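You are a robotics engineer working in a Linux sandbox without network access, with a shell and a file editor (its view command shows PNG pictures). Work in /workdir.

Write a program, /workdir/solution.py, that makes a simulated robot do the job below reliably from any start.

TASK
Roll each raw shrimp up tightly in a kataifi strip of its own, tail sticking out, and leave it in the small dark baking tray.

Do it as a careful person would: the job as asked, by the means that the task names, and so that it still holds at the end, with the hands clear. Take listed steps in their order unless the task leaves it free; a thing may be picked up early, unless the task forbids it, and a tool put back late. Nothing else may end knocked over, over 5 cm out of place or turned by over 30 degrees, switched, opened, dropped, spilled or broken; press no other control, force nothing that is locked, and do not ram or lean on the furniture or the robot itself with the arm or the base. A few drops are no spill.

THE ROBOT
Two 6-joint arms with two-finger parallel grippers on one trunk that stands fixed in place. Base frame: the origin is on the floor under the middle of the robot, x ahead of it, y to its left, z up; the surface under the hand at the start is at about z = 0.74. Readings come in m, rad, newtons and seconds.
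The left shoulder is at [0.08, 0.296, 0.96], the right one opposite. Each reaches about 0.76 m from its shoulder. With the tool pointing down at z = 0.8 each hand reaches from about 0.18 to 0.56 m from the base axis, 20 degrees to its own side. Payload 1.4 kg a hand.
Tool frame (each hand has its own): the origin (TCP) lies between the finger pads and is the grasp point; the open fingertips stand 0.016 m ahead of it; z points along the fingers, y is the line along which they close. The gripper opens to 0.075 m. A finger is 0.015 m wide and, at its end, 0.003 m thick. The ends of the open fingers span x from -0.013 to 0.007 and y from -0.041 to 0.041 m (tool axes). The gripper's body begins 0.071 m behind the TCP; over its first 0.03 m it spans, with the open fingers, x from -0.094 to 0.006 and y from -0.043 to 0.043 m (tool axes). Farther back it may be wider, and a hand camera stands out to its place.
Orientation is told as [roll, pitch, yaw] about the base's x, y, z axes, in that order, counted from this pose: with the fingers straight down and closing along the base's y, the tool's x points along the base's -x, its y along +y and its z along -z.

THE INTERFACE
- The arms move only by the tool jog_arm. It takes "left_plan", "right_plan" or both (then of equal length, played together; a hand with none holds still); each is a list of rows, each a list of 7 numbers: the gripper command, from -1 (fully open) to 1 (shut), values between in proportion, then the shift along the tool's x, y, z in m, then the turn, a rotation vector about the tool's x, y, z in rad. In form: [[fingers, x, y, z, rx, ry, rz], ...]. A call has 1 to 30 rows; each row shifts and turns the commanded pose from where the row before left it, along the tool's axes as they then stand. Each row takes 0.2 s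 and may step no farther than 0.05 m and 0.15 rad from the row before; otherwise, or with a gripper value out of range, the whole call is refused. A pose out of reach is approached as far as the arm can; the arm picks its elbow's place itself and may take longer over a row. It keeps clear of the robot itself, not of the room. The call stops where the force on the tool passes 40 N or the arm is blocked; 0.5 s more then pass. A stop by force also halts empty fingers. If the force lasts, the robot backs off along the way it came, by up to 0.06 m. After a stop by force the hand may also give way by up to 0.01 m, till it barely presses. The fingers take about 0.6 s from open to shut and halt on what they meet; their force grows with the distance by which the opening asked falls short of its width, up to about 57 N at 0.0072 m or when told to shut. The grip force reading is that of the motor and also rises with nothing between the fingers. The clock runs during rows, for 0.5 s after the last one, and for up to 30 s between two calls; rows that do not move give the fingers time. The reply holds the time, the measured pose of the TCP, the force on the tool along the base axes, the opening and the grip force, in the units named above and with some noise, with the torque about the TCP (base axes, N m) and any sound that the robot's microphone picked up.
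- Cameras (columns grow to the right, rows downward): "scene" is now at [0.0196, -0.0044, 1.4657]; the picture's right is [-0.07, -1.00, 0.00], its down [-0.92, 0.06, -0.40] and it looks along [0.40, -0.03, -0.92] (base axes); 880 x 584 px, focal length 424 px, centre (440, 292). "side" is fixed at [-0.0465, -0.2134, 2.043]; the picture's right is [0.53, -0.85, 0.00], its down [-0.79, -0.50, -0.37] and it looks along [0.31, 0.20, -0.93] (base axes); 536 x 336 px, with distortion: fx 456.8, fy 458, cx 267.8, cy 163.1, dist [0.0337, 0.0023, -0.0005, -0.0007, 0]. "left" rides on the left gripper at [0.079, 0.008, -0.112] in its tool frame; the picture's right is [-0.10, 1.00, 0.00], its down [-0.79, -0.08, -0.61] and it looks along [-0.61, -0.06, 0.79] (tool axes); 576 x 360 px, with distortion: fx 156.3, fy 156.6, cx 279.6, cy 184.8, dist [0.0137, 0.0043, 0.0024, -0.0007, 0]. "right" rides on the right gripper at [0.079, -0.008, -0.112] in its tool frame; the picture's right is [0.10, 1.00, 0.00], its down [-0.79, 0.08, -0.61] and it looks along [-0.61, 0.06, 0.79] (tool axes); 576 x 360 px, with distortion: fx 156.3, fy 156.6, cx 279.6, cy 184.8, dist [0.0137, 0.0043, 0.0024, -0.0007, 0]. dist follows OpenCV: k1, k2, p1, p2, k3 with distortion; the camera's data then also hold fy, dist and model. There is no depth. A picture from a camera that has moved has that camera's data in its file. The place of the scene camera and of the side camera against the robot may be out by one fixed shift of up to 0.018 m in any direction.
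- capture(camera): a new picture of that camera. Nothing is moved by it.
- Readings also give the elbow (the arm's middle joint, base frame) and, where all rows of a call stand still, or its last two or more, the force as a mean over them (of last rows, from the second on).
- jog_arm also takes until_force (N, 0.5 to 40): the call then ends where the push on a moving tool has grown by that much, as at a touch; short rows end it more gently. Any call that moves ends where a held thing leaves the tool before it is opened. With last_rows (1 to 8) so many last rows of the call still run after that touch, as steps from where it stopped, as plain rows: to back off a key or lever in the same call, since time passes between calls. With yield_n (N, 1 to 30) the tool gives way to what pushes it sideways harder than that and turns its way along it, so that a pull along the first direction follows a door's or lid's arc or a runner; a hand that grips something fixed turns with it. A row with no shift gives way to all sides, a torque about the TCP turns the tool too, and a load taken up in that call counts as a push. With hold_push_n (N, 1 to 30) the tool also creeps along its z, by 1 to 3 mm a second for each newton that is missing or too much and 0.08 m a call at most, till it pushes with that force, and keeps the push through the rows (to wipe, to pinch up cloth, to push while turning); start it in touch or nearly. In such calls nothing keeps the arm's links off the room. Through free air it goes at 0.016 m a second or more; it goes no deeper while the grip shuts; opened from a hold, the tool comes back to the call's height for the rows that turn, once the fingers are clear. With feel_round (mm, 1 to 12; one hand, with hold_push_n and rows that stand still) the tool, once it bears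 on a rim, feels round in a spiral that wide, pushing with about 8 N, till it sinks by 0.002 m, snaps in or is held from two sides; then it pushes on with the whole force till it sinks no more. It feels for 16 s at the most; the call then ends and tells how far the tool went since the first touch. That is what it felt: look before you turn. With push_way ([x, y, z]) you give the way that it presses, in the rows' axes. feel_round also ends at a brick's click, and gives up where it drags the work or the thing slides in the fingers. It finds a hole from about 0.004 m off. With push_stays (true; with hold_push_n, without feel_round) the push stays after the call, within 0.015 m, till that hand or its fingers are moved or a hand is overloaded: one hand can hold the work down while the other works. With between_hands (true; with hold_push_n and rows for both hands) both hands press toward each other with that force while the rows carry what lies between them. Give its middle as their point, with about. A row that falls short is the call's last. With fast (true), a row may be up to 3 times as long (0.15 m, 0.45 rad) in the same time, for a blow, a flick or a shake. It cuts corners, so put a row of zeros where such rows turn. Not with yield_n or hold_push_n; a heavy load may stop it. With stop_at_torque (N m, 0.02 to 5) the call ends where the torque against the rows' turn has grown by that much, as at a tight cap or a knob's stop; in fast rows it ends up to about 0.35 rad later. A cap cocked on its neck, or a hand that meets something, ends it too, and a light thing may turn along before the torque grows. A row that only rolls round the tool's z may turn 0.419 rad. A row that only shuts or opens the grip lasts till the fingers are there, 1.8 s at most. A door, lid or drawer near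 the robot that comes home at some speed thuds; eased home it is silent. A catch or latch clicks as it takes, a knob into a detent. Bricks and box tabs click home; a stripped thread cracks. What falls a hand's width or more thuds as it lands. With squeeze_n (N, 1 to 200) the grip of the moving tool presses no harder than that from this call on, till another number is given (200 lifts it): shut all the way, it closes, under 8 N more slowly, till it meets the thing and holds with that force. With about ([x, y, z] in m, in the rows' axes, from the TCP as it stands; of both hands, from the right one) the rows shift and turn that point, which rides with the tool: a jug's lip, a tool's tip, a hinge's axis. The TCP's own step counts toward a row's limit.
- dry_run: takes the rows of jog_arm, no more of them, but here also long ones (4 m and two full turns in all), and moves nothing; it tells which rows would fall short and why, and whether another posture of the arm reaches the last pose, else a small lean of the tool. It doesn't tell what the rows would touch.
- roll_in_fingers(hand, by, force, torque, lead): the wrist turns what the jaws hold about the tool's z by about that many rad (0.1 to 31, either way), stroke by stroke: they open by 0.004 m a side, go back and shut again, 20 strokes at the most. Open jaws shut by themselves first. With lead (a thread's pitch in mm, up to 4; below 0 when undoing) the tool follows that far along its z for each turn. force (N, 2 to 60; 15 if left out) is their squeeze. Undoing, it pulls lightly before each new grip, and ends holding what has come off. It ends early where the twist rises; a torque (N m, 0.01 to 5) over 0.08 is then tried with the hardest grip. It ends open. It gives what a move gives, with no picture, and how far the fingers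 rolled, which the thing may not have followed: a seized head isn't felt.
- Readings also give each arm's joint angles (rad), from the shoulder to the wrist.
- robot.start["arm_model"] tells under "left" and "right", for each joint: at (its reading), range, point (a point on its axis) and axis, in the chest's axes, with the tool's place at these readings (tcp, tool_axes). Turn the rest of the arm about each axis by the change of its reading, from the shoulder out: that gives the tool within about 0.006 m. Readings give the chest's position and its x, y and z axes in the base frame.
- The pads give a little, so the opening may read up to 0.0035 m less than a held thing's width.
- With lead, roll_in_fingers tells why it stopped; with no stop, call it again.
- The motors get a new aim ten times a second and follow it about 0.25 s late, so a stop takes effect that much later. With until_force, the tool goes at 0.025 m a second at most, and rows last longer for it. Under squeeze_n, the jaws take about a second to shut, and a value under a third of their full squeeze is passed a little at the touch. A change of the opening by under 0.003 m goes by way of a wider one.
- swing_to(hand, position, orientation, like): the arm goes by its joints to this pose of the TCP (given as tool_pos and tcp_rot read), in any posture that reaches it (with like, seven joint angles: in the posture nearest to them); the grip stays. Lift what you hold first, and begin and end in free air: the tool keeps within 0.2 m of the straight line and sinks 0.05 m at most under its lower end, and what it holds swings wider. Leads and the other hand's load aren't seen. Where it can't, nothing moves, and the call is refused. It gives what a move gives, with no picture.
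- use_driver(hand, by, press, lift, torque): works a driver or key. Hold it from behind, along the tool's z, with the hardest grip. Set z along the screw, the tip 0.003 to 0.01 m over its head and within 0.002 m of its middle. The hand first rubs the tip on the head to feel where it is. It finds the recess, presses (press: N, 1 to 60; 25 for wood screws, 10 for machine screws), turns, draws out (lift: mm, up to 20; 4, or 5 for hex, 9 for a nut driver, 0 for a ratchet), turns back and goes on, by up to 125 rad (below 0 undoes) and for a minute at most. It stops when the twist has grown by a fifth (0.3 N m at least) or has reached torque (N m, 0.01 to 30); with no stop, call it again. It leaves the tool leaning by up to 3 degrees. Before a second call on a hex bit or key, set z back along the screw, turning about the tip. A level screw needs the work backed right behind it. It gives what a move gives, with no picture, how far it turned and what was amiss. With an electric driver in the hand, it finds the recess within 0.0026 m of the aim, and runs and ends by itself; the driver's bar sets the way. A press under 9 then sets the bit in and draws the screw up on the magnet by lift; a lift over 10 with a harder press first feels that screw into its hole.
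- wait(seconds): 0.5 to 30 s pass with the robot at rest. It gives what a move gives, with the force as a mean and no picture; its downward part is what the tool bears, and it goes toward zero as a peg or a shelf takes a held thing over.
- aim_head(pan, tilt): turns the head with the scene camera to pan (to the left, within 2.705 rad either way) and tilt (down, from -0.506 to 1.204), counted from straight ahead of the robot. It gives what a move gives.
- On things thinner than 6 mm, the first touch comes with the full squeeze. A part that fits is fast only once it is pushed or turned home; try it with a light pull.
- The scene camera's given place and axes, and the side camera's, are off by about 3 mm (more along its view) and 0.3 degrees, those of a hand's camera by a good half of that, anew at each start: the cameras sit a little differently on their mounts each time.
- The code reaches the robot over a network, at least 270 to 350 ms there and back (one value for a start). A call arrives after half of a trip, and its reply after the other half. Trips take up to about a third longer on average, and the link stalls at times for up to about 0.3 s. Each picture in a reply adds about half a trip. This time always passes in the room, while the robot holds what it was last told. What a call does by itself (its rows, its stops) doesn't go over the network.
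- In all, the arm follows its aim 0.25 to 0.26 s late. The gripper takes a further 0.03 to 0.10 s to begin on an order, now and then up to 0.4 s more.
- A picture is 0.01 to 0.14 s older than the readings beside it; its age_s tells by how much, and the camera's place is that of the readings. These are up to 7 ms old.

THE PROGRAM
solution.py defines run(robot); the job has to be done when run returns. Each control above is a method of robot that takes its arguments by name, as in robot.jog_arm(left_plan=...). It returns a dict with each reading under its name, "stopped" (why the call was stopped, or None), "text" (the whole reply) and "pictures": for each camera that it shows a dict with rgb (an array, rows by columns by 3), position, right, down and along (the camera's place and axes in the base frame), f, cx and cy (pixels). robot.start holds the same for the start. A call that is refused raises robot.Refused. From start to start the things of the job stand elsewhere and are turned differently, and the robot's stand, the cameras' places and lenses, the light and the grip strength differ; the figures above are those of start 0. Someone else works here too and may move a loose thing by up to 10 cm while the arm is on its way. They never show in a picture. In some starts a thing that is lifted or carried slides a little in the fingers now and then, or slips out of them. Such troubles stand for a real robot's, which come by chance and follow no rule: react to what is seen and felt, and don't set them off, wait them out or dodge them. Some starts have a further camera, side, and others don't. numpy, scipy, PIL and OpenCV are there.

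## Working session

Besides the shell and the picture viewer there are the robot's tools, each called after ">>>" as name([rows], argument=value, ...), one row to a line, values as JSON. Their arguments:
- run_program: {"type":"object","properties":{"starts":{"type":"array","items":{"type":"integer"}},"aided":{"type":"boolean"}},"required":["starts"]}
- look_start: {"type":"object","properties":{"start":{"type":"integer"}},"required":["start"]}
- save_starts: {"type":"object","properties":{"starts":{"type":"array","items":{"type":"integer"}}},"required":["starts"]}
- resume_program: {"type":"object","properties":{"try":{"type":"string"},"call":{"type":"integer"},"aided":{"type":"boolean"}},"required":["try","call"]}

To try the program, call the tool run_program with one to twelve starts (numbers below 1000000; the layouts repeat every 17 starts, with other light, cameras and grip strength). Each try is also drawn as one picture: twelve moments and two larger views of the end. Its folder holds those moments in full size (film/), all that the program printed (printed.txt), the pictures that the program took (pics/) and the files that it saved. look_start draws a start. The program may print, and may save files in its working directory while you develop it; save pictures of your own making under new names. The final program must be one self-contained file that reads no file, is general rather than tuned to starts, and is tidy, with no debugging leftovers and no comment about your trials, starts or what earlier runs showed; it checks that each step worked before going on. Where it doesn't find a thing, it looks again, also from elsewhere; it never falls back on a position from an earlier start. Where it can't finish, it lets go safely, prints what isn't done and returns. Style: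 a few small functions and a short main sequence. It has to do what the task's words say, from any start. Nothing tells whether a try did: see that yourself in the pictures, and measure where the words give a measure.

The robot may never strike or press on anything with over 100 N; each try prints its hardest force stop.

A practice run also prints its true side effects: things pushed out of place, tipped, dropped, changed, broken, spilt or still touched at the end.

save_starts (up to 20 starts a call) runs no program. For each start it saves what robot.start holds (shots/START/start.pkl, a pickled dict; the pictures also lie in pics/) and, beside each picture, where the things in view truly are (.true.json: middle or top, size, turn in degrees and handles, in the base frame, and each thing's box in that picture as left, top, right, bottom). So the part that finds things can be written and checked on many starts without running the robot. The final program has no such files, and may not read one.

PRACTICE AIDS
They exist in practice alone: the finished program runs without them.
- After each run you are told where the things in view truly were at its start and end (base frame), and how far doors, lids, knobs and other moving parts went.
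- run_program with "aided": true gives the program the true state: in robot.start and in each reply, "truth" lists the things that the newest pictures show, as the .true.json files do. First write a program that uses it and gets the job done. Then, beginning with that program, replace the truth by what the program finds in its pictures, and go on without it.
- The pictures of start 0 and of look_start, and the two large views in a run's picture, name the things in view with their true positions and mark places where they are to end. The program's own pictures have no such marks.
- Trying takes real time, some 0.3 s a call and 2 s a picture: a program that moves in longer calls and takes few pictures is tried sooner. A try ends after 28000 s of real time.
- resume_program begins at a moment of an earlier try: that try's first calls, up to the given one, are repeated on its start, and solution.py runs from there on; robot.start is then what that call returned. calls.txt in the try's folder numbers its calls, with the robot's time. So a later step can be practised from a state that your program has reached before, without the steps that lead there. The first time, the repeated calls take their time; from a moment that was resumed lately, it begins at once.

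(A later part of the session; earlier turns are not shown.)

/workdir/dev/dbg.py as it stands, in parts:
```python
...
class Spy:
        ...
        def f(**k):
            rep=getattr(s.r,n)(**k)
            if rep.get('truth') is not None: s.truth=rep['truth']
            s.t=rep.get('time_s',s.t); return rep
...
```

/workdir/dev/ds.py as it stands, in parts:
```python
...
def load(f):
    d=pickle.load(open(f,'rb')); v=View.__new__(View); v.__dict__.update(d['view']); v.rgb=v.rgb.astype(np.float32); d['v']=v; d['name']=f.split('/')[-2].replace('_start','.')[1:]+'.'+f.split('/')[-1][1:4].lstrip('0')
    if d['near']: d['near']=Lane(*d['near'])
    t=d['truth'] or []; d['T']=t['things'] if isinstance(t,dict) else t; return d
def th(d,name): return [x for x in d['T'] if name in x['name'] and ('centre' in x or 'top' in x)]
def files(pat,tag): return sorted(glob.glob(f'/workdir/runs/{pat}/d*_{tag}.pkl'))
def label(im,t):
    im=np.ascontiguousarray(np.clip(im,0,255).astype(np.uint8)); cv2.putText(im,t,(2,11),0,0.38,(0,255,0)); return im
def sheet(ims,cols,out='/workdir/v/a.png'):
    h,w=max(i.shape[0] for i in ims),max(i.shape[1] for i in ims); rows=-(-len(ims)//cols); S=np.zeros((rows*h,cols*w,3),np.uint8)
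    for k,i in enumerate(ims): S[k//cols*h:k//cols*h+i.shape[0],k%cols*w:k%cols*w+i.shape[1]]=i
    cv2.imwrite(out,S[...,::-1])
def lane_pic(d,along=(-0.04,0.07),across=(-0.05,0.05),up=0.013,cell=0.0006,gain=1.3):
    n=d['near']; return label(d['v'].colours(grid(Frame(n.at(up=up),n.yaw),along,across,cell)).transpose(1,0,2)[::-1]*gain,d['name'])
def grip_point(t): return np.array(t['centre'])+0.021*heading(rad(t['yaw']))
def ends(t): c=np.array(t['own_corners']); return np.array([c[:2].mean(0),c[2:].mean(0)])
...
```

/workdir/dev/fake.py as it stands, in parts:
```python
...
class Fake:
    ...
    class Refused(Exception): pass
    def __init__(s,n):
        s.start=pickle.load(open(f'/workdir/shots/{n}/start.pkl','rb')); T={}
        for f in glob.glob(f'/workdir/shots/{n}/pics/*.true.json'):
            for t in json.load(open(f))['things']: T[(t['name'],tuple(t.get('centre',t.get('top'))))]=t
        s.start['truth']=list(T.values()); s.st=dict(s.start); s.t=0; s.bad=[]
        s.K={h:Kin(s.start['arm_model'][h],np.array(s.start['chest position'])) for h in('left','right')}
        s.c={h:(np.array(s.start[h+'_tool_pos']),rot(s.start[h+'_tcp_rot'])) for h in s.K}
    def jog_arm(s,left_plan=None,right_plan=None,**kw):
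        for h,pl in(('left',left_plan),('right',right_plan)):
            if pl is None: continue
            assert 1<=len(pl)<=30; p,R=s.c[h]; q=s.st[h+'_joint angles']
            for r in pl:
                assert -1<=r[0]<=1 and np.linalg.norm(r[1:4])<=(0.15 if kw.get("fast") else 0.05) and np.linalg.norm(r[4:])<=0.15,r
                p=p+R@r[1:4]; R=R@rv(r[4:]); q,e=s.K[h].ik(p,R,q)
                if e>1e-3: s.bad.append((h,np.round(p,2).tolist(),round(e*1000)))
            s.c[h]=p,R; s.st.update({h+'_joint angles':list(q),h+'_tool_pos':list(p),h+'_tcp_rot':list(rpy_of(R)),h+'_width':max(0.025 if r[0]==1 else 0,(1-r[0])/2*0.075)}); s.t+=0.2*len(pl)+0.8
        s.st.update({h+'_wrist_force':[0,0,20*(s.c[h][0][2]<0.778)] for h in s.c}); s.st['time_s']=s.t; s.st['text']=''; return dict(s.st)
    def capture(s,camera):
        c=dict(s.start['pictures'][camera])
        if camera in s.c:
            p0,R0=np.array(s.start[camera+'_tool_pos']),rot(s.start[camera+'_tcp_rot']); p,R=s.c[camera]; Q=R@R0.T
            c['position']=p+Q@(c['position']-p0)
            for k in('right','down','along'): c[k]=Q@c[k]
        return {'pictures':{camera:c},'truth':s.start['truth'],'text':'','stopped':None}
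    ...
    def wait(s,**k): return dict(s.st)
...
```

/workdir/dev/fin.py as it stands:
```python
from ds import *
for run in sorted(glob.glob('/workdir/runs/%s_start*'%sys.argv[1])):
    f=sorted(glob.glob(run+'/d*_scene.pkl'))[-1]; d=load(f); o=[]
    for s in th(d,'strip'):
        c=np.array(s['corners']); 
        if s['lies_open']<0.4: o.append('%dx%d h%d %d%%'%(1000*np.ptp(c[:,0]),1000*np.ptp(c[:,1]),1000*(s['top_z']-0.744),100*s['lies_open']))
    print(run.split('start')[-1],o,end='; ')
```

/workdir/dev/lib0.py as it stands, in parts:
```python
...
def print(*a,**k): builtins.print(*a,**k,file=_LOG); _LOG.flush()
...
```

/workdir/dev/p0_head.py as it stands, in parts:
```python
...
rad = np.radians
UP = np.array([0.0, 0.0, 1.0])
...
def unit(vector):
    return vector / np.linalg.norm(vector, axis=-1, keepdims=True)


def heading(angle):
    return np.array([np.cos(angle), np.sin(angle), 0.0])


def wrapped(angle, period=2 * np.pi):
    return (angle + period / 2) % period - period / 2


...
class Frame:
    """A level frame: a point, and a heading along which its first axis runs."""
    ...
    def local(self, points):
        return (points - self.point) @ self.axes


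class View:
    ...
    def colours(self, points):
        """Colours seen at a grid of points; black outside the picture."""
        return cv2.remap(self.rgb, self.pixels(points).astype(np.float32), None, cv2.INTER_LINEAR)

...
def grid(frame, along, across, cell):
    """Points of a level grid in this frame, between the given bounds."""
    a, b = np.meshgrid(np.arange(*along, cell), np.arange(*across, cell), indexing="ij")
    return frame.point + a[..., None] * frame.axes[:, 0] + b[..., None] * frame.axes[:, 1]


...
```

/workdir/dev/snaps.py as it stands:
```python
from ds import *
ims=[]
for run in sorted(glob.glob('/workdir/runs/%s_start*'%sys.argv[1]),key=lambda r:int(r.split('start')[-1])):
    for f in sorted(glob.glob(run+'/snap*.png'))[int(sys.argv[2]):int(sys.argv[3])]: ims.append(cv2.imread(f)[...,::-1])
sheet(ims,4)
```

```bash
cd /workdir; sed -i 's/def __init__(s,n):/def __init__(s,n):/; s/max(0.025 if r\[0\]==1 else 0,/max(0.025 if r[0]==1 else 0.002,/' dev/fake.py; python3 dev/brief.py 042 | sed 's/rolls:(0,),flap:0.069,cycles:8,//; s/STUCK the strip does not wind up//; s/ o-\?[0-9]*\]/]/g; s/wr a.* fo /fo /' | cut -c1-400; grep -h '^held' runs/042*/log.txt | cut -d' ' -f6 | tr '\n' ' '; cd dev; python3 fin.py 042; python3 snaps.py 042 0 1
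```

```text
0 flap:0.069 p p fo a285 r18 L162 pi26 a290 r16 L157 ov a342 r16 L145 le a307 r12 L156 [308 L156/167 g17 k12] [460 L121/124 g23 k13] [588 L89/91 g21 k15] [725 L50/54 g21 k22] [860 L12/20 g28 k23]
17 flap:0.069 p fo a242 r15 L160 pi25 a237 r15 L159 ov a287 r13 L149 le a300 r14 L147 [300 L147/155 g19 k23] [381 L130/135 g16 k23] [497 L94/99 g26 k32] [630 L58/62 g21 k36] [724 L35/40 g17 k37] [858 L-6/21 g36 k41]
19 flap:0.069 p p fo a263 r27 L158 pi25 a292 r21 L158 ov a345 r19 L143 le a311 r17 L149 [311 L149/161 g15 k19] [w-11 439 L116/125 g24 k23] [w+11 584 L80/88 g18 k25] [660 L58/65 g17 k29] [808 L12/16 g26 k37]
2 flap:0.069 p p fo a290 r24 L156 pi25 a294 r22 L148 ov a333 r22 L138 le a303 r18 L148 [303 L148/148 g14 k21] [462 L107/112 g21 k27] [583 L73/74 g19 k32] [686 L46/50 g15 k35] [835 L2/24 g22 k40]
20 flap:0.069 p fo a273 r19 L164 pi25 a296 r14 L159 ov a343 r13 L150 le a346 r12 L150 [346 L150/155 g17 k11] [472 L117/121 g23 k15] [623 L79/80 g19 k17] [758 L41/43 g22 k22] [862 L8/18 g21 k26]
22 flap:0.069 p p fo a286 r15 L164 pi25 a295 r13 L161 ov a341 r14 L150 le a323 r13 L150 [323 L150/157 g17 k15] [421 L128/134 g19 k16] [577 L84/90 g21 k23] [739 L48/52 g26 k20] [822 L21/26 g22 k24]
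26 flap:0.069 p p fo a287 r17 L160 pi26 a299 r16 L159 ov a343 r16 L148 le a318 r13 L151 [318 L151/163 g17 k15] [419 L127/134 g19 k17] [550 L92/101 g21 k21] [682 L65/71 g20 k17] [810 L27/35 g26 k22] [926 L-11/23 g21 k28]
28 flap:0.069 p p fo a285 r25 L157 pi27 a293 r23 L151 ov a335 r21 L137 le a308 r17 L146 [308 L146/153 g15 k22] [324 L133/136 g17 k32] [356 L116/121 g19 k43] [497 L75/85 g22 k51] [658 L30/37 g20 k58] [703 L16/27 g16 k61]
3 flap:0.069 p p p fo a291 r21 L160 pi25 a302 r16 L157 ov a353 r14 L148 le a323 r12 L154 [323 L154/166 g15 k11] [388 L136/139 g20 k15] [508 L98/105 g23 k25] [587 L77/85 g17 k27] [705 L49/51 g17 k28] [786 L22/27 g23 k33]
4 flap:0.069 p fo a265 r12 L160 pi26 a279 r13 L160 ov a328 r13 L147 le a314 r13 L153 [314 L153/160 g15 k14] [416 L129/128 g18 k16] [554 L89/95 g21 k23] [670 L57/58 g18 k28] [758 L35/40 g17 k28] [772 L29/37 g19 k30] [890 L-11/21 g27 k38]
7 flap:0.069 p p fo a279 r25 L160 pi25 a291 r21 L154 ov a344 r18 L140 le a313 r19 L148 [313 L148/147 g14 k19] [454 L109/115 g25 k27] [585 L72/73 g21 k33] [702 L41/48 g16 k36] [831 L3/19 g23 k40]
8 flap:0.069 p p fo a270 r15 L162 pi25 a272 r13 L161 ov a321 r14 L152 le a300 r15 L160 [300 L160/167 g16 k10] [367 L142/146 g16 k14] [514 L101/101 g24 k21] [571 L86/87 g21 k22] [766 L38/40 g33 k22] [812 L18/21 g25 k30]
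W2.4 W1.6 W1.8 W1.9 W2.0 W1.5 W1.8 W1.9 W2.3 W2.3 W2.0 W2.2 0 ['45x33 h34 21%']; 17 ['47x35 h34 26%']; 19 ['68x34 h39 30%']; 2 ['53x39 h37 23%']; 20 ['41x36 h35 21%']; 22 ['39x40 h36 22%']; 26 ['47x33 h38 22%']; 28 ['46x38 h38 22%']; 3 ['61x38 h37 28%']; 4 ['44x36 h33 24%']; 7 ['50x38 h36 24%']; 8 ['59x36 h35 26%']; 
```

View /workdir/v/a.png

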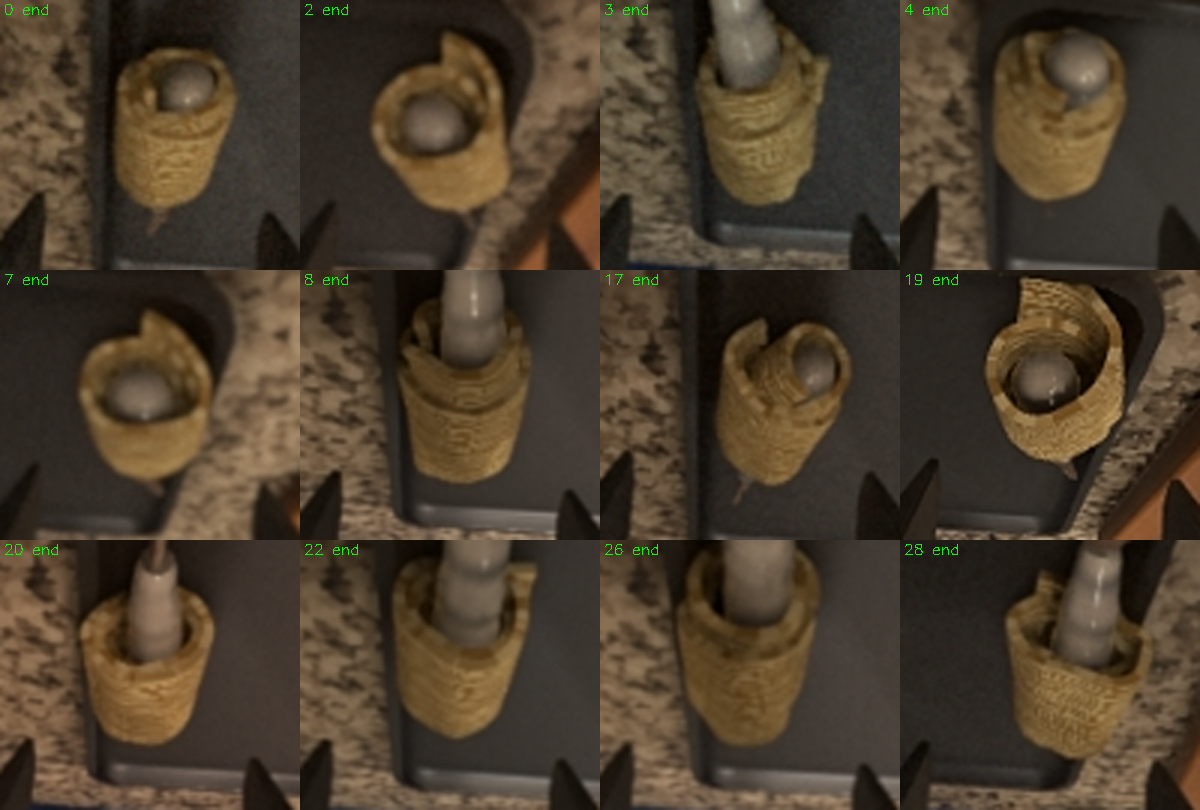

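```bash
cd /workdir/dev; cat > drift.py <<'E'
import re,sys,glob
for run in sorted(glob.glob('/workdir/runs/'+sys.argv[1]+'_start*')):
    o=[]
    for l in open(run+'/log.txt'):
        m=re.search(r'^(folded|pinched|down).* y(-?\d+) a\d+ r\d+ o(-?\d+) L(-?\d+),(-?\d+)',l)
        if m: o.append('%s y%s i%s o%s'%(m[1][:2],m[2],m[3],m[5]))
        m=re.search(r'^c w.* s(-?\d+),(-?\d+) .* L(-?\d+),(-?\d+) i(-?\d+) o(-?\d+) y(-?\d+)',l)
        if m: o.append('[L%s i%s o%s y%s]'%(m[3],m[5],m[6],m[7]))
    print(run.split('start')[-1],' '.join(o))
E
python3 drift.py 042; python3 - <<'E'
from ds import *
ims=[]
for s in (19,3,8,28):
    fs=[f for f in files('042_start%d'%s,'roll') if load(f)['near'].point[2]<0.755][:6]
    ims+=[lane_pic(load(f),(-0.03,0.17),(-0.05,0.05),0.002,0.001) for f in fs]+[np.zeros((100,200,3),np.uint8)]*(6-len(fs))
sheet(ims,6)
E
```

```text
0 fo y-1 i6 o4 pi y-2 i5 o4 do y-4 i4 o-11 [L156 i6 o-12 y-1] [L121 i6 o-6 y1] [L89 i7 o5 y7] [L50 i7 o-1 y3] [L12 i7 o2 y-2]
17 fo y2 i11 o3 pi y0 i10 o-7 do y-4 i7 o-16 [L147 i9 o-23 y-4] [L130 i10 o-1 y5] [L94 i6 o1 y8] [L58 i8 o-1 y2] [L35 i9 o2 y2] [L-6 i9 o4 y9]
19 fo y-1 i4 o4 pi y0 i4 o4 do y-1 i5 o-10 [L149 i-6 o8 y-1] [L116 i-5 o16 y6] [L80 i-6 o17 y7] [L58 i-7 o17 y4] [L12 i-6 o20 y9]
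2 fo y0 i-0 o1 pi y3 i1 o-2 do y-3 i-3 o-2 [L148 i-1 o-3 y-1] [L107 i-1 o1 y2] [L73 i-2 o7 y2] [L46 i0 o13 y4] [L2 i-2 o13 y11]
20 fo y-1 i0 o1 pi y2 i2 o1 do y0 i0 o17 [L150 i-1 o-14 y2] [L117 i-2 o-9 y1] [L79 i-1 o-6 y2] [L41 i-0 o-3 y5] [L8 i-1 o-4 y3]
22 fo y-1 i-5 o-4 pi y5 i-3 o-4 do y0 i-4 o11 [L150 i5 o-0 y4] [L128 i5 o3 y3] [L84 i7 o-4 y-7] [L48 i10 o4 y-1] [L21 i11 o6 y3]
26 fo y1 i-7 o-5 pi y5 i-6 o-5 do y0 i-8 o9 [L151 i7 o-10 y1] [L127 i7 o-4 y-1] [L92 i11 o2 y-6] [L65 i14 o9 y-3] [L27 i15 o18 y7] [L-11 i13 o19 y4]
28 fo y0 i4 o2 pi y-4 i5 o3 do y-3 i5 o-8 [L146 i6 o-19 y-4] [L133 i4 o10 y5] [L116 i4 o-4 y-0] [L75 i4 o-4 y2] [L30 i4 o-9 y2] [L16 i5 o-9 y3]
3 fo y3 i15 o8 pi y-1 i12 o-1 do y-2 i12 o-1 [L154 i-10 o6 y3] [L136 i-8 o8 y3] [L98 i-10 o5 y-1] [L77 i-9 o8 y2] [L49 i-8 o12 y5] [L22 i-10 o13 y12]
4 fo y0 i8 o3 pi y0 i7 o3 do y-3 i6 o-5 [L153 i6 o-8 y-2] [L129 i2 o-9 y0] [L89 i2 o-7 y1] [L57 i2 o-3 y3] [L35 i3 o-3 y-1] [L29 i3 o-2 y-0] [L-11 i1 o-4 y-0]
7 fo y0 i-0 o2 pi y3 i1 o2 do y-4 i0 o1 [L148 i-3 o-1 y0] [L109 i-3 o11 y7] [L72 i-3 o1 y-1] [L41 i-2 o12 y2] [L3 i-4 o12 y4]
8 fo y4 i-1 o-4 pi y1 i-2 o-13 do y0 i-2 o-9 [L160 i1 o16 y3] [L142 i1 o33 y9] [L101 i-1 o18 y4] [L86 i-5 o16 y6] [L38 i-5 o18 y16] [L18 i-5 o14 y4]
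```

View /workdir/v/a.png

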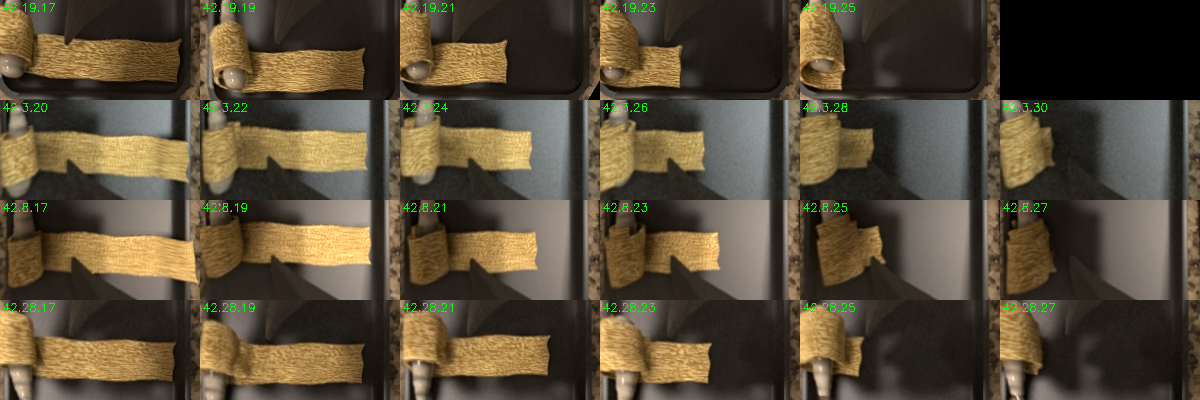

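```bash
cd /workdir/dev; cat > drift2.py <<'E'
import re,sys,glob,numpy as np
R=[]
for r in sys.argv[1].split(','):
  for run in sorted(glob.glob('/workdir/runs/'+r+'_start*')):
    c=[]; n=0; way=0
    for l in list(open(run+'/log.txt'))+['tray floor']:
        if l.startswith('way'): way=int(l.split()[1])
        if l.startswith('tray floor'):
            if len(c)>3 and c[-1][0]<30: R.append((int(r),int(run.split('start')[-1]),way,n,c[0][1],c[0][2]-c[0][1]-np.radians(c[0][3])*c[0][0],c[-1][2]-c[-1][1]))
            c=[]; n+=1
        m=re.search(r'^c w.* L(-?\d+),(-?\d+) i(-?\d+) o(-?\d+) y(-?\d+)',l)
        if m: c.append([int(m[k]) for k in (1,3,4,5)])
R=np.array(R); np.set_printoptions(precision=1,suppress=True)
for lo,hi in((-20,-4),(-4,0),(0,4),(4,8),(8,20)):
    k=(R[:,4]>=lo)&(R[:,4]<hi); print(lo,hi,k.sum(),R[k,6].mean().round(1),R[k,6].std().round(1),np.sort(R[k,6]).astype(int))
A=np.c_[np.ones(len(R)),R[:,4],R[:,5]]; w=np.linalg.lstsq(A,R[:,6],rcond=None)[0]; print(w.round(2),np.std(A@w-R[:,6]),R[:,4:].mean(0),R[:,4:].std(0))
E
python3 drift2.py 039,040,042
```

```text
-20 -4 4 25.8 2.2 [23 25 26 29]
-4 0 9 7.3 13.2 [-23  -3   4   5  10  15  16  18  24]
0 4 4 2.8 10.7 [-11   0   3  19]
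4 8 19 -5.2 11.9 [-17 -16 -16 -16 -15 -14 -13  -9  -8  -7  -5  -5  -5  -5  -3   0   6  23
  26]
8 20 8 2.6 30.6 [-20 -17 -13 -10  -5   2   3  81]
[6.3 0.2 0.5] 18.043842465158445 [ 3.3 -9.2  2.3] [ 5.8 12.9 18.9]
```

```bash
cd /workdir/dev; python3 - <<'E'
from ds import *
R=[]
for r in ('039','040','041','042'):
  for run in sorted(glob.glob('../runs/%s_start*'%r)):
    fs=sorted(glob.glob(run+'/d*.pkl'))
    for a,b in zip(fs,fs[1:]):
        if a.endswith('shrimp.pkl') and b.endswith('end.pkl'):
            A,B=load(a),load(b)
            if not np.array_equal(A['v'].rgb,B['v'].rgb) or not A['found'] or not B['found']: continue
            s,l=Frame(*A['found']),Frame(*B['found']); h=heading(s.yaw)
            seen=-(l.local(s.point)[1])*np.sign(np.sin(s.yaw-l.yaw))
            t=min(th(A,'raw'),key=lambda t:np.linalg.norm(grip_point(t)-s.point)); c=grip_point(t)
            k=min((ends(x) for x in th(A,'strip')),key=lambda k:np.linalg.norm(k.mean(0)-c)); u=unit(k[1]-k[0]); p=k[0]+u*((c-k[0])@u)
            e=min(k,key=lambda e:np.linalg.norm(e-l.point))
            toward=np.sign((A['v'].position-s.point)@h)
            R.append((toward,1000*seen,1000*(p-c)@heading(rad(t['yaw'])),1000*l.local(s.point)[0],1000*abs((c-e)@u),np.degrees(wrapped(rad(t['yaw'])-l.yaw-np.pi/2,np.pi)),np.degrees(wrapped(s.yaw-rad(t['yaw'])))))
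R=np.array(R)
for t in (1,-1):
    a=R[R[:,0]==t]; print('head to camera' if t>0 else 'tail to camera',len(a),'seen',a[:,1].mean().round(1),a[:,1].std().round(1),'true',a[:,2].mean().round(1),a[:,2].std().round(1),'diff',(a[:,1]-a[:,2]).mean().round(1),(a[:,1]-a[:,2]).std().round(1),'along diff',(a[:,3]-a[:,4]).mean().round(1),(a[:,3]-a[:,4]).std().round(1),'slant',a[:,5].mean().round(1),a[:,5].std().round(1),a[:,6].mean().round(1),a[:,6].std().round(1))
print(np.sort(R[:,2]).round())
E
```

```text
head to camera 21 seen 3.1 7.1 true 0.8 5.6 diff 2.3 2.3 along diff 0.1 1.2 slant 2.2 7.5 0.2 1.7
tail to camera 69 seen 1.7 4.3 true 3.5 4.1 diff -1.8 1.3 along diff 0.6 1.5 slant 0.8 1.7 -0.0 1.2
[-10.  -7.  -5.  -5.  -5.  -3.  -3.  -3.  -2.  -2.  -1.  -1.  -1.  -1.  -1.  -1.  -0.   0.   0.   0.   1.   1.   1.   1.   1.   1.   1.   1.   1.   2.   2.   2.   2.   2.   2.   2.   2.   2.   3.
   3.   3.   3.   3.   3.   3.   3.   3.   3.   3.   4.   4.   4.   4.   4.   4.   4.   4.   4.   4.   4.   4.   4.   4.   4.   4.   4.   5.   5.   5.   5.   5.   5.   5.   5.   5.   5.   5.   5.
   5.   6.   6.   6.   6.   6.   7.   7.   9.  16.  19.  27.]
```

```bash
cd /workdir/runs; for r in 03[3-9] 04[0-2]; do for d in ${r}_start*; do awk -v d=$d '/left the tool|slipped/{print d, "|", prev, "|", substr($0,1,70)} {prev=substr($0,1,40)}' $d/log.txt; done; done | cut -c1-150; echo; cat 03[3-9]_start*/log.txt 04[0-2]_start*/log.txt | grep -c '^pick'; cat 03[3-9]_start*/log.txt 04[0-2]_start*/log.txt | grep -c '^over';  cat 03[3-9]_start*/log.txt 04[0-2]_start*/log.txt | grep -c '^  back'; grep -h 'w0.0$' 03[3-9]_start*/log.txt 04[0-2]_start*/log.txt | cut -c1-80
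```

```text
034_start0 | held right -5 5 over-215 w2 tip10,3 s74, | STOP right stopped in row 5 (right hand): the held thing left the tool
034_start0 | pinch floor -0.7 | STOP right stopped in row 10 (right hand): the held thing left the too
034_start1 | pick left [-88.   0.  10.] floor -3.5 w2 | pick right [ 0.  0. 10.] floor -0.1 STOP right stopped in row 7 (right
034_start3 | pinch floor -0.5 | STOP right stopped in row 10 (right hand): the held thing left the too
035_start0 | pinch floor -1.2 | STOP right stopped in row 10 (right hand): the held thing left the too
035_start1 | laid [78.  8.] w75 tip65,60 s84,12,12 y7 | pick right [98.  0. 10.] floor -0.3 STOP right stopped in row 7 (right
035_start11 | z11.4 F0 s3,4,23.0 n229 | z-0.4 F0 s4,5, | pick right [13.  0. 10.] floor 0.3 STOP right stopped in row 7 (right 
035_start5 | held right -5 5 over-216 w3 tip10,2 s73, | STOP right stopped in row 6 (right hand): the held thing left the tool
035_start7 | pinched w22 tip-1,9 s12,-1,10 y2 a182 r3 | STOP right stopped in row 6 (right hand): the held thing left the tool
037_start17 | pinched w28 tip22,16 s35,5,14 y-10 a105  | STOP right stopped in row 5 (right hand): the held thing left the tool
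037_start23 | z-0.1 F0 s-2,3,13.0 n230 | z49.2 F-1 s-1 | pick right [ 5.  0. 10.] floor 1.0 z4.9 w20.8 STOP right stopped in ro
037_start25 | pinch floor -1.1 | STOP right stopped in row 10 (right hand): the held thing left the too
037_start25 | pinched w26 tip7,12 s5,-4,15 y-2 a276 r2 | STOP right stopped in row 13 (right hand): the held thing left the too
037_start25 | over w0 tip31,23 s194,9,7 y0 a242 r61 o1 | STUCK the folded shrimp slipped out of the fingers
037_start28 | pinched w24 tip19,20 s19,7,15 y-4 a97 r1 | STOP right stopped in row 5 (right hand): the held thing left the tool
038_start22 | held right -5 5 over-216 w2 tip10,3 s77, | STOP right stopped in row 10 (right hand): the held thing left the too
038_start22 | pinch floor -0.5 | STOP right stopped in row 10 (right hand): the held thing left the too
039_start18 |   rode 22 w32 tip22,12 s16,18,12 y5 a151 | STOP right stopped in row 1 (right hand): the held thing left the tool
039_start25 | z0.8 F1 s3,9,14.0 n230 | z50.0 F-1 s4,9, | pick right [ 5.  0. 10.] floor 1.0 z5.0 w20.8 STOP right stopped in ro
039_start25 | carry right [-15.   0.  42.  10.] floor  | STOP right stopped in row 2 (right hand): the held thing left the tool
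039_start26 | way -1 t75 | pick left [83.  0. 10.] floor -6.1 z5.8 w20.8 STOP left stopped in row
039_start26 | w0.0 | pick left [93.  0. 10.] floor -6.4 z5.8 w20.8 STOP left stopped in row
039_start26 | pinch floor -0.5 | STOP right stopped in row 10 (right hand): the held thing left the too
039_start30 | pinched w26 tip3,10 s10,4,14 y-3 a215 r1 | STOP right stopped in row 11 (right hand): the held thing left the too
039_start30 | over w0 tip26,25 s297,21,32 y24 a75 r84  | STUCK the folded shrimp slipped out of the fingers
039_start31 | pinch floor -1.0 | STOP right stopped in row 10 (right hand): the held thing left the too
039_start31 | held right -5 5 over-217 w3 tip8,3 s66,- | STOP right stopped in row 5 (right hand): the held thing left the tool
039_start34 | pinch floor -0.8 | STOP right stopped in row 10 (right hand): the held thing left the too
039_start34 | pinch floor -1.0 | STOP left stopped in row 10 (left hand): the held thing left the tool;
040_start51 | pick left [70.  0. 10.] floor -6.2 z7.1  | STOP left stopped in row 17 (left hand): the held thing left the tool;
040_start57 | pinched w28 tip8,10 s3,-15,12 y-7 a287 r | STOP right stopped in row 13 (right hand): the held thing left the too
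040_start57 | over w0 tip31,25 s8,19,23 y-88 a155 r6 o | STUCK the folded shrimp slipped out of the fingers
042_start3 | laid [77. -9.] w75 tip69,66 s87,-9,13 y- | pick left [-99.   0.  10.] floor -1.0 z5.6 w21.1 STOP left stopped in 

260
119
327
w0.0
pick left [-68.   0.  10.] floor 2.1 w0.0
w0.0
pick left [-65.   0.  10.] floor -4.9 w0.0
pick left [97.  0. 10.] floor -0.5 w0.0
pick left [95.  0. 10.] floor 0.3 w0.0
pick left [92.  0. 10.] floor 0.1 w0.0
pick left [87. 30.  5.] floor -4.0 z12.4 w0.0 w0.0
pick left [-100.    0.   10.] floor -0.8 z6.6 w23.1 w0.0
w0.0
pick left [ 9. 20. 35.] floor -1.7 z14.1 w0.0 w0.0
pick left [-65.   0.  10.] floor -5.0 z6.5 w0.0 w0.0
w0.0
w0.0
w0.0
pick left [87.  0. 10.] floor -3.2 z7.1 w0.0 w0.0
pick left [-78.   0.  10.] floor -5.8 z7.7 w0.0 w0.0
pick left [94.  0. 10.] floor -0.2 z7.9 w23.0 w0.0
w0.0
```

```bash
cd /workdir/dev; python3 - <<'E'
from ds import *
ims=[]
for run,k in (('037_start25',-1),('039_start30',-1),('040_start57',3+1)):
    fs=files(run,'scene'); print([f[-14:-10] for f in fs]); d=load(fs[k]); v=d['v']
    im=v.colours(grid(Frame(UP*0.762,0),(0.15,0.65),(-0.45,0.25),0.00125))[::-1,::-1]
    ims.append(label(im*1.2,d['name'])); print([(np.round(t['own_corners'],3).tolist(),t['lies_open']) for t in th(d,'strip')])
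sheet(ims,2)
E
```

```text
['d001', 'd002', 'd003', 'd011', 'd019', 'd022']
[([[0.252, 0.006, 0.761], [0.253, -0.034, 0.761], [0.484, -0.023, 0.763], [0.483, 0.013, 0.763]], 1.0), ([[0.405, -0.187, 0.763], [0.37, -0.201, 0.763], [0.321, -0.183, 0.78], [0.359, -0.187, 0.777]], 0.63)]
['d001', 'd002', 'd003', 'd010', 'd013', 'd021', 'd023']
[([[0.299, -0.036, 0.745], [0.339, -0.038, 0.749], [0.34, 0.089, 0.78], [0.306, 0.094, 0.781]], 0.79), ([[0.364, -0.004, 0.763], [0.346, -0.036, 0.763], [0.377, -0.062, 0.741], [0.405, -0.043, 0.757]], 0.42)]
['d001', 'd002', 'd003', 'd012', 'd016', 'd023', 'd048']
[([[0.268, 0.004, 0.761], [0.269, -0.036, 0.761], [0.499, -0.025, 0.763], [0.498, 0.011, 0.763]], 1.0), ([[0.464, -0.237, 0.782], [0.456, -0.259, 0.759], [0.452, -0.227, 0.749], [0.422, -0.216, 0.763]], 0.36)]
```

View /workdir/v/a.png

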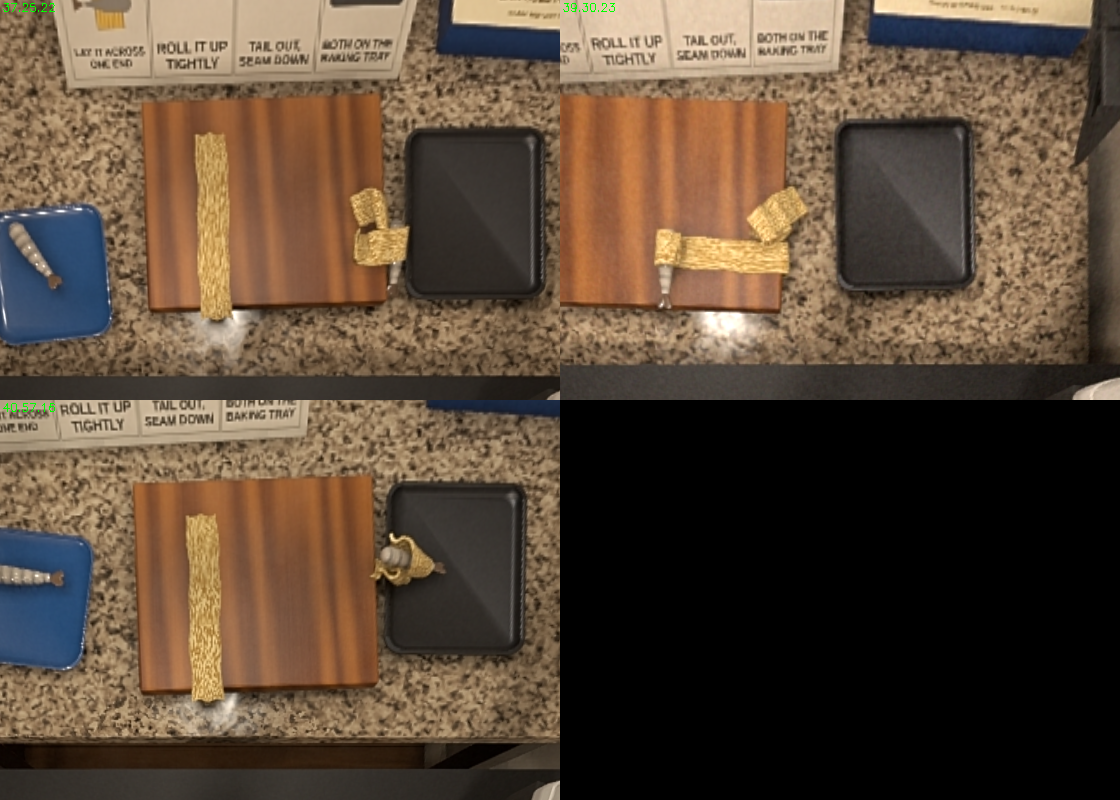

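```bash
cd /workdir/dev; python3 - <<'E'
from ds import *
for f in sorted(glob.glob('../runs/040_start57/d01[0-6]*')): print(f[-14:],load(f)['t'])
E
awk '$2>175 && $2<225' ../runs/040_start57/calls.txt | tr '\n' ';'; cat probe.py
```

```text
010_shrimp.pkl 143.3
/d011_roll.pkl 166.1
d012_scene.pkl 172.9
/d013_wall.pkl 176.5
/d014_wall.pkl 192.6
/d015_roll.pkl 212.8
d016_scene.pkl 242.0
88 176.5 s jog_arm;89 176.9 s capture;90 179.3 s jog_arm;91 180.9 s jog_arm;92 182.4 s jog_arm;93 183.8 s jog_arm;94 185.2 s jog_arm;95 186.7 s jog_arm;96 188.1 s jog_arm;97 189.6 s jog_arm;98 192.6 s jog_arm;99 192.9 s capture;100 194.9 s jog_arm;101 199.9 s jog_arm;102 201.8 s jog_arm;103 203.2 s jog_arm;104 204.7 s jog_arm;105 206.1 s jog_arm;106 207.6 s jog_arm;107 209.1 s jog_arm;108 211.1 s jog_arm;109 212.8 s jog_arm;110 213.1 s capture;111 214.7 s jog_arm;112 218.8 s jog_arm;113 220.6 s jog_arm;114 223.8 s jog_arm;def main(robot):
    name='left' if start_no()%2==0 else 'right'; arm=Arm(robot,name); park(Arm(robot,'right' if name=='left' else 'left')); arm.travel(pose([0.35,arm.side*0.2,0.92],0)); first=[1]
    def ok(place):
        j,miss=arm.solve(place)
        if miss>5e-4: return None
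        p,a,_=arm.forward(j); rows=[]; aim=arm.aim
        for q in (p+[0.08,0,0.06],p+[0.03,0,0],p):
            rows.append([-1.0,*map(float,aim[1].T@(q-aim[0])),*map(float,turn_of(aim[1].T@a))]); aim=(q,a)
        r=robot.dry_run(**{name+'_plan':rows})
        if first[0]<4 and 'body' in r['text']: note(r['text'][:600],[k for k in r]); first[0]+=1
        return 'body' not in r['text']
    k=start_no()//2
    cases=[[(0.25,y,0,l) for y in (0,-45,-90,45) for l in (-10,0,10,25)],[(0.25,y,t,l) for y in (-90,-135,90) for t in (-20,20) for l in (0,10)],
           [(y,-90,-t,l) for y in (0.065,-0.065) for t in (-40,-30,-15) for l in (5,15)],[(y,0,t,l) for y in (0.05,0.4) for t in (0,40) for l in (10,20,40)]][k%4]
    for y,yaw,tilt,lean in cases:
        lo,hi=0.12,0.42; z=0.762 if k%4==2 else 0.745; n=0
        for _ in range(7):
            x=(lo+hi)/2; r=ok(pose([x,arm.side*y,z],arm.side*rad(yaw),arm.side*rad(tilt)*(-1 if k%4==2 else 1),rad(lean)))
            if r is None: n+=1
            if r: hi=x
            else: lo=x
        note(name,arm.side*y,z,arm.side*yaw,arm.side*tilt*(-1 if k%4==2 else 1),lean,'%.4f'%hi,n)
```

```bash
cd /workdir; cat > solution.py <<'E'
import numpy as np
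def run(robot):
    r=robot.start
    for k in range(14):
        t=r.get('truth') or []; t=t['things'] if isinstance(t,dict) else t
        s=[x for x in t if 'raw' in x['name']]; p=np.array(r['right_tool_pos'])
        c=min((np.array(x['centre']) for x in s),key=lambda c:np.linalg.norm(c-p)) if s else p
        print('%.1f w%.1f'%(r['time_s'],1000*r['right_width']),np.round(1000*(c-p)),[x.get('tilt') for x in s],r.get('stopped'))
        r=robot.wait(seconds=0.5 if k<8 else 2); r['truth']=robot.capture(camera='right').get('truth')
E
```

```text
(no output)
```

>>> resume_program(try="040_start57", call=114, aided=true)

```text
start 57: the program ran to its end; ended at 259 s after 28 calls; force stops 0; side effects: kw strip is still touched; picture: runs/043_start57/film.png
truly, at the start (base frame, m): small dark baking tray top [0.44, -0.335, 0.744], turned -90.0 degrees; buttered kataifi strip middle [0.383, -0.012, 0.763], its own corners [[0.268, 0.004, 0.761], [0.269, -0.036, 0.761], [0.499, -0.025, 0.763], [0.498, 0.011, 0.763]], 100% lying open; buttered kataifi strip middle [0.388, -0.141, 0.763], its own corners [[0.272, -0.127, 0.761], [0.275, -0.164, 0.761], [0.502, -0.156, 0.763], [0.503, -0.117, 0.763]], 100% lying open; straightened raw shrimp middle [0.428, 0.214, 0.755], turned 86.0 degrees; straightened raw shrimp middle [0.466, 0.187, 0.755], turned -100.0 degrees; blue shrimp dish middle [0.402, 0.21, 0.746], turned -97.0 degrees; pastry board middle [0.417, -0.075, 0.751], turned -88.0 degrees; recipe leaflet middle [0.697, 0.074, 0.873], turned -87.0 degrees; small dark baking tray middle [0.44, -0.335, 0.747], turned -90.0 degrees
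truly, at the end (base frame, m): small dark baking tray top [0.439, -0.328, 0.744], turned -91.0 degrees; buttered kataifi strip middle [0.383, -0.012, 0.763], its own corners [[0.268, 0.004, 0.761], [0.269, -0.036, 0.761], [0.499, -0.025, 0.763], [0.498, 0.011, 0.763]], 100% lying open; buttered kataifi strip middle [0.379, -0.149, 0.886], its own corners [[0.405, -0.115, 0.938], [0.41, -0.15, 0.932], [0.377, -0.182, 0.783], [0.374, -0.143, 0.776]], 21% lying open; straightened raw shrimp middle [0.428, 0.214, 0.755], turned 86.0 degrees; straightened raw shrimp middle [0.384, -0.168, 0.946], turned 89.0 degrees; pastry board middle [0.417, -0.075, 0.751], turned -88.0 degrees; blue shrimp dish middle [0.402, 0.21, 0.746], turned -97.0 degrees; small dark baking tray middle [0.439, -0.328, 0.747], turned -91.0 degrees; recipe leaflet middle [0.697, 0.074, 0.873], turned -87.0 degrees
223.8 w27.2 [  1. -25. -10.] [0, 2] None
225.2 w27.2 [  1. -24. -11.] [0, 2] None
227.0 w27.2 [  1. -24. -10.] [0, 2] None
228.9 w27.2 [  1. -24. -10.] [0, 2] None
230.7 w27.2 [  1. -24. -10.] [0, 3] None
232.5 w27.2 [  1. -24. -10.] [0, 2] None
234.4 w27.2 [  1. -25. -10.] [0, 2] None
236.2 w27.2 [  1. -25. -10.] [0, 2] None
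238.1 w27.2 [  1. -25. -10.] [0, 1] None
241.3 w27.2 [  1. -25. -11.] [0, 1] None
244.7 w27.2 [  1. -25. -11.] [0, 1] None
248.0 w27.2 [  1. -25. -11.] [0, 1] None
251.3 w27.2 [  1. -25. -11.] [0, 1] None
254.6 w27.2 [  1. -25. -11.] [0, 2] None
```

```bash
cd /workdir; cat > solution.py <<'E'
import numpy as np
from scipy.spatial.transform import Rotation as R
D=np.diag([-1.,1,-1])
def run(robot):
    r=robot.start; A=R.from_euler('xyz',r['right_tcp_rot']).as_matrix()@D; print(np.round(r['right_tcp_rot'],2))
    for k in range(9):
        t=r.get('truth') or []; t=t['things'] if isinstance(t,dict) else t
        s=[x for x in t if 'raw' in x['name']]; p=np.array(r['right_tool_pos'])
        c=min((np.array(x['centre']) for x in s),key=lambda c:np.linalg.norm(c-p)) if s else p
        print('%.1f w%.1f'%(r['time_s'],1000*r['right_width']),p.round(3),np.round(1000*(c-p)@A),[x.get('tilt') for x in s],r.get('stopped'))
        rows=[]
        for _ in range(4):
            w=A.T@[0,0,-0.049]; rows.append([1.0,*map(float,A.T@[0,-0.0075,0]),*map(float,w)]); A=A@R.from_rotvec(w).as_matrix()
        r=robot.jog_arm(right_plan=rows); r['truth']=robot.capture(camera='right').get('truth')
E
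```

```text
(no output)
```

>>> resume_program(try="040_start57", call=114, aided=true)

```text
start 57: the program ran to its end; ended at 244 s after 18 calls; force stops 0; side effects: kw strip is still touched; picture: runs/044_start57/film.png
truly, at the start (base frame, m): small dark baking tray top [0.44, -0.335, 0.744], turned -90.0 degrees; buttered kataifi strip middle [0.383, -0.012, 0.763], its own corners [[0.268, 0.004, 0.761], [0.269, -0.036, 0.761], [0.499, -0.025, 0.763], [0.498, 0.011, 0.763]], 100% lying open; buttered kataifi strip middle [0.388, -0.141, 0.763], its own corners [[0.272, -0.127, 0.761], [0.275, -0.164, 0.761], [0.502, -0.156, 0.763], [0.503, -0.117, 0.763]], 100% lying open; straightened raw shrimp middle [0.428, 0.214, 0.755], turned 86.0 degrees; straightened raw shrimp middle [0.466, 0.187, 0.755], turned -100.0 degrees; blue shrimp dish middle [0.402, 0.21, 0.746], turned -97.0 degrees; pastry board middle [0.417, -0.075, 0.751], turned -88.0 degrees; recipe leaflet middle [0.697, 0.074, 0.873], turned -87.0 degrees; small dark baking tray middle [0.44, -0.335, 0.747], turned -90.0 degrees
truly, at the end (base frame, m): small dark baking tray top [0.439, -0.328, 0.744], turned -91.0 degrees; buttered kataifi strip middle [0.383, -0.012, 0.763], its own corners [[0.268, 0.004, 0.761], [0.269, -0.036, 0.761], [0.499, -0.025, 0.763], [0.498, 0.011, 0.763]], 100% lying open; buttered kataifi strip middle [0.392, -0.41, 0.883], its own corners [[0.403, -0.436, 0.939], [0.37, -0.441, 0.924], [0.393, -0.403, 0.776], [0.428, -0.42, 0.781]], 22% lying open; straightened raw shrimp middle [0.428, 0.214, 0.755], turned 86.0 degrees; straightened raw shrimp middle [0.359, -0.414, 0.925], turned -4.0 degrees; small dark baking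 tray middle [0.439, -0.328, 0.747], turned -91.0 degrees; blue shrimp dish middle [0.402, 0.21, 0.746], turned -97.0 degrees; sealed dough carton middle [0.7, -0.428, 0.765], turned -94.0 degrees; pastry board middle [0.417, -0.075, 0.751], turned -88.0 degrees
[-0.23 -0.18  1.7 ]
223.8 w27.2 [ 0.384 -0.142  0.956] [26.  3.  5.] [0, 2] None
225.5 w27.2 [ 0.38  -0.172  0.954] [26.  4.  6.] [0, 4] None
227.6 w27.2 [ 0.38  -0.2    0.954] [27.  5.  6.] [0, 6] None
229.7 w27.2 [ 0.38  -0.231  0.955] [29.  5.  8.] [0, 10] None
231.9 w27.2 [ 0.381 -0.26   0.956] [28.  4. 18.] [0, 28] None
234.0 w26.9 [ 0.382 -0.29   0.956] [28.  4. 20.] [0, 33] None
236.1 w26.9 [ 0.383 -0.321  0.956] [29.  4. 22.] [0, 39] None
238.8 w25.8 [ 0.382 -0.352  0.955] [28.  3. 24.] [0, 41] None
241.0 w25.8 [ 0.384 -0.381  0.957] [29.  3. 24.] [0, 42] None
```

```bash
cd /workdir; sed -i "s/r=robot.jog_arm(right_plan=rows);/r=robot.jog_arm(right_plan=rows,squeeze_n=6.5);/" solution.py
```

```text
(no output)
```

>>> resume_program(try="040_start57", call=114, aided=true)

```text
start 57: the program ran to its end; ended at 244 s after 18 calls; force stops 0; side effects: kw strip is still touched; picture: runs/045_start57/film.png
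truly, at the start (base frame, m): small dark baking tray top [0.44, -0.335, 0.744], turned -90.0 degrees; buttered kataifi strip middle [0.383, -0.012, 0.763], its own corners [[0.268, 0.004, 0.761], [0.269, -0.036, 0.761], [0.499, -0.025, 0.763], [0.498, 0.011, 0.763]], 100% lying open; buttered kataifi strip middle [0.388, -0.141, 0.763], its own corners [[0.272, -0.127, 0.761], [0.275, -0.164, 0.761], [0.502, -0.156, 0.763], [0.503, -0.117, 0.763]], 100% lying open; straightened raw shrimp middle [0.428, 0.214, 0.755], turned 86.0 degrees; straightened raw shrimp middle [0.466, 0.187, 0.755], turned -100.0 degrees; blue shrimp dish middle [0.402, 0.21, 0.746], turned -97.0 degrees; pastry board middle [0.417, -0.075, 0.751], turned -88.0 degrees; recipe leaflet middle [0.697, 0.074, 0.873], turned -87.0 degrees; small dark baking tray middle [0.44, -0.335, 0.747], turned -90.0 degrees
truly, at the end (base frame, m): small dark baking tray top [0.439, -0.328, 0.744], turned -91.0 degrees; buttered kataifi strip middle [0.383, -0.012, 0.763], its own corners [[0.268, 0.004, 0.761], [0.269, -0.036, 0.761], [0.499, -0.025, 0.763], [0.498, 0.011, 0.763]], 100% lying open; buttered kataifi strip middle [0.388, -0.41, 0.882], its own corners [[0.402, -0.441, 0.941], [0.372, -0.44, 0.923], [0.378, -0.406, 0.776], [0.417, -0.412, 0.777]], 21% lying open; straightened raw shrimp middle [0.428, 0.214, 0.755], turned 86.0 degrees; straightened raw shrimp middle [0.357, -0.412, 0.93], turned -7.0 degrees; small dark baking tray middle [0.439, -0.328, 0.747], turned -91.0 degrees; blue shrimp dish middle [0.402, 0.21, 0.746], turned -97.0 degrees; sealed dough carton middle [0.7, -0.428, 0.765], turned -94.0 degrees; pastry board middle [0.417, -0.075, 0.751], turned -88.0 degrees
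[-0.23 -0.18  1.7 ]
223.8 w27.2 [ 0.384 -0.142  0.956] [26.  3.  5.] [0, 2] None
225.5 w27.2 [ 0.38  -0.173  0.954] [26.  4.  6.] [0, 4] None
227.6 w27.2 [ 0.38  -0.201  0.954] [27.  5.  6.] [0, 6] None
229.7 w27.2 [ 0.38  -0.23   0.955] [30.  4.  9.] [0, 11] None
232.4 w25.8 [ 0.382 -0.26   0.956] [29.  3. 17.] [0, 28] None
234.5 w26.2 [ 0.383 -0.29   0.956] [30.  4. 18.] [0, 29] None
236.6 w26.2 [ 0.383 -0.321  0.956] [30.  4. 19.] [0, 31] None
238.8 w26.2 [ 0.383 -0.352  0.955] [31.  4. 19.] [0, 33] None
240.9 w26.2 [ 0.384 -0.381  0.957] [30.  4. 20.] [0, 34] None
```

```bash
cd /workdir; cat > solution.py <<'E'
import numpy as np
from scipy.spatial.transform import Rotation as R
D=np.diag([-1.,1,-1])
def run(robot):
    r=robot.start; A=R.from_euler('xyz',r['right_tcp_rot']).as_matrix()@D
    def show(r):
        t=robot.capture(camera='right').get('truth') or []; t=t['things'] if isinstance(t,dict) else t
        s=[x for x in t if 'raw' in x['name']]; p=np.array(r['right_tool_pos'])
        c=min((np.array(x['centre']) for x in s),key=lambda c:np.linalg.norm(c-p)) if s else p
        print('%.1f w%.1f'%(r['time_s'],1000*r['right_width']),p.round(3),np.round(1000*(c-p)@A),[x.get('tilt') for x in s],r.get('stopped'))
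    g=1-2*0.033/0.075
    show(robot.jog_arm(right_plan=[[g,0.003,0,0.001,0,0,0]]*3))
    show(robot.jog_arm(right_plan=[[1.0,0,0,0,0,0,0]]*2,squeeze_n=4))
    show(robot.jog_arm(right_plan=[[1.0,*map(float,A.T@[-0.002,0,0.0145]),0,0,0]]*12))
    for k in range(4):
        rows=[]
        for _ in range(5):
            w=A.T@[0,0,-0.085]; rows.append([1.0,*map(float,A.T@[0,-0.013,0]),*map(float,w)]); A=A@R.from_rotvec(w).as_matrix()
        show(robot.jog_arm(right_plan=rows))
E
```

```text
(no output)
```

>>> resume_program(try="040_start57", call=112, aided=true)

```text
start 57: the program ran to its end; ended at 236 s after 14 calls; force stops 0; side effects: kw strip is still touched; picture: runs/046_start57/film.png
truly, at the start (base frame, m): small dark baking tray top [0.44, -0.335, 0.744], turned -90.0 degrees; buttered kataifi strip middle [0.383, -0.012, 0.763], its own corners [[0.268, 0.004, 0.761], [0.269, -0.036, 0.761], [0.499, -0.025, 0.763], [0.498, 0.011, 0.763]], 100% lying open; buttered kataifi strip middle [0.388, -0.141, 0.763], its own corners [[0.272, -0.127, 0.761], [0.275, -0.164, 0.761], [0.502, -0.156, 0.763], [0.503, -0.117, 0.763]], 100% lying open; straightened raw shrimp middle [0.428, 0.214, 0.755], turned 86.0 degrees; straightened raw shrimp middle [0.466, 0.187, 0.755], turned -100.0 degrees; blue shrimp dish middle [0.402, 0.21, 0.746], turned -97.0 degrees; pastry board middle [0.417, -0.075, 0.751], turned -88.0 degrees; recipe leaflet middle [0.697, 0.074, 0.873], turned -87.0 degrees; small dark baking tray middle [0.44, -0.335, 0.747], turned -90.0 degrees
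truly, at the end (base frame, m): small dark baking tray top [0.439, -0.328, 0.744], turned -91.0 degrees; buttered kataifi strip middle [0.383, -0.012, 0.763], its own corners [[0.268, 0.004, 0.761], [0.269, -0.036, 0.761], [0.499, -0.025, 0.763], [0.498, 0.011, 0.763]], 100% lying open; buttered kataifi strip middle [0.334, -0.407, 0.884], its own corners [[0.366, -0.432, 0.935], [0.331, -0.437, 0.932], [0.304, -0.412, 0.781], [0.342, -0.408, 0.775]], 23% lying open; straightened raw shrimp middle [0.428, 0.214, 0.755], turned 86.0 degrees; straightened raw shrimp middle [0.315, -0.41, 0.946], turned -2.0 degrees; small dark baking tray middle [0.439, -0.328, 0.747], turned -91.0 degrees; blue shrimp dish middle [0.402, 0.21, 0.746], turned -97.0 degrees; pastry board middle [0.417, -0.075, 0.751], turned -88.0 degrees; sealed dough carton middle [0.7, -0.428, 0.765], turned -94.0 degrees
220.2 w33.0 [ 0.362 -0.146  0.782] [20.  4.  2.] [0, 2] None
222.7 w25.8 [ 0.361 -0.148  0.78 ] [21. -1.  2.] [0, 1] None
226.4 w25.8 [ 0.339 -0.147  0.952] [22.  1.  1.] [0, 2] None
228.8 w25.8 [ 0.336 -0.211  0.952] [22.  2.  2.] [0, 1] None
231.1 w25.8 [ 0.338 -0.278  0.953] [23.  2.  3.] [0, 1] None
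233.5 w25.5 [ 0.337 -0.343  0.954] [23. -0.  4.] [0, 2] None
235.8 w25.5 [ 0.337 -0.407  0.954] [23. -2.  4.] [0, 3] None
```

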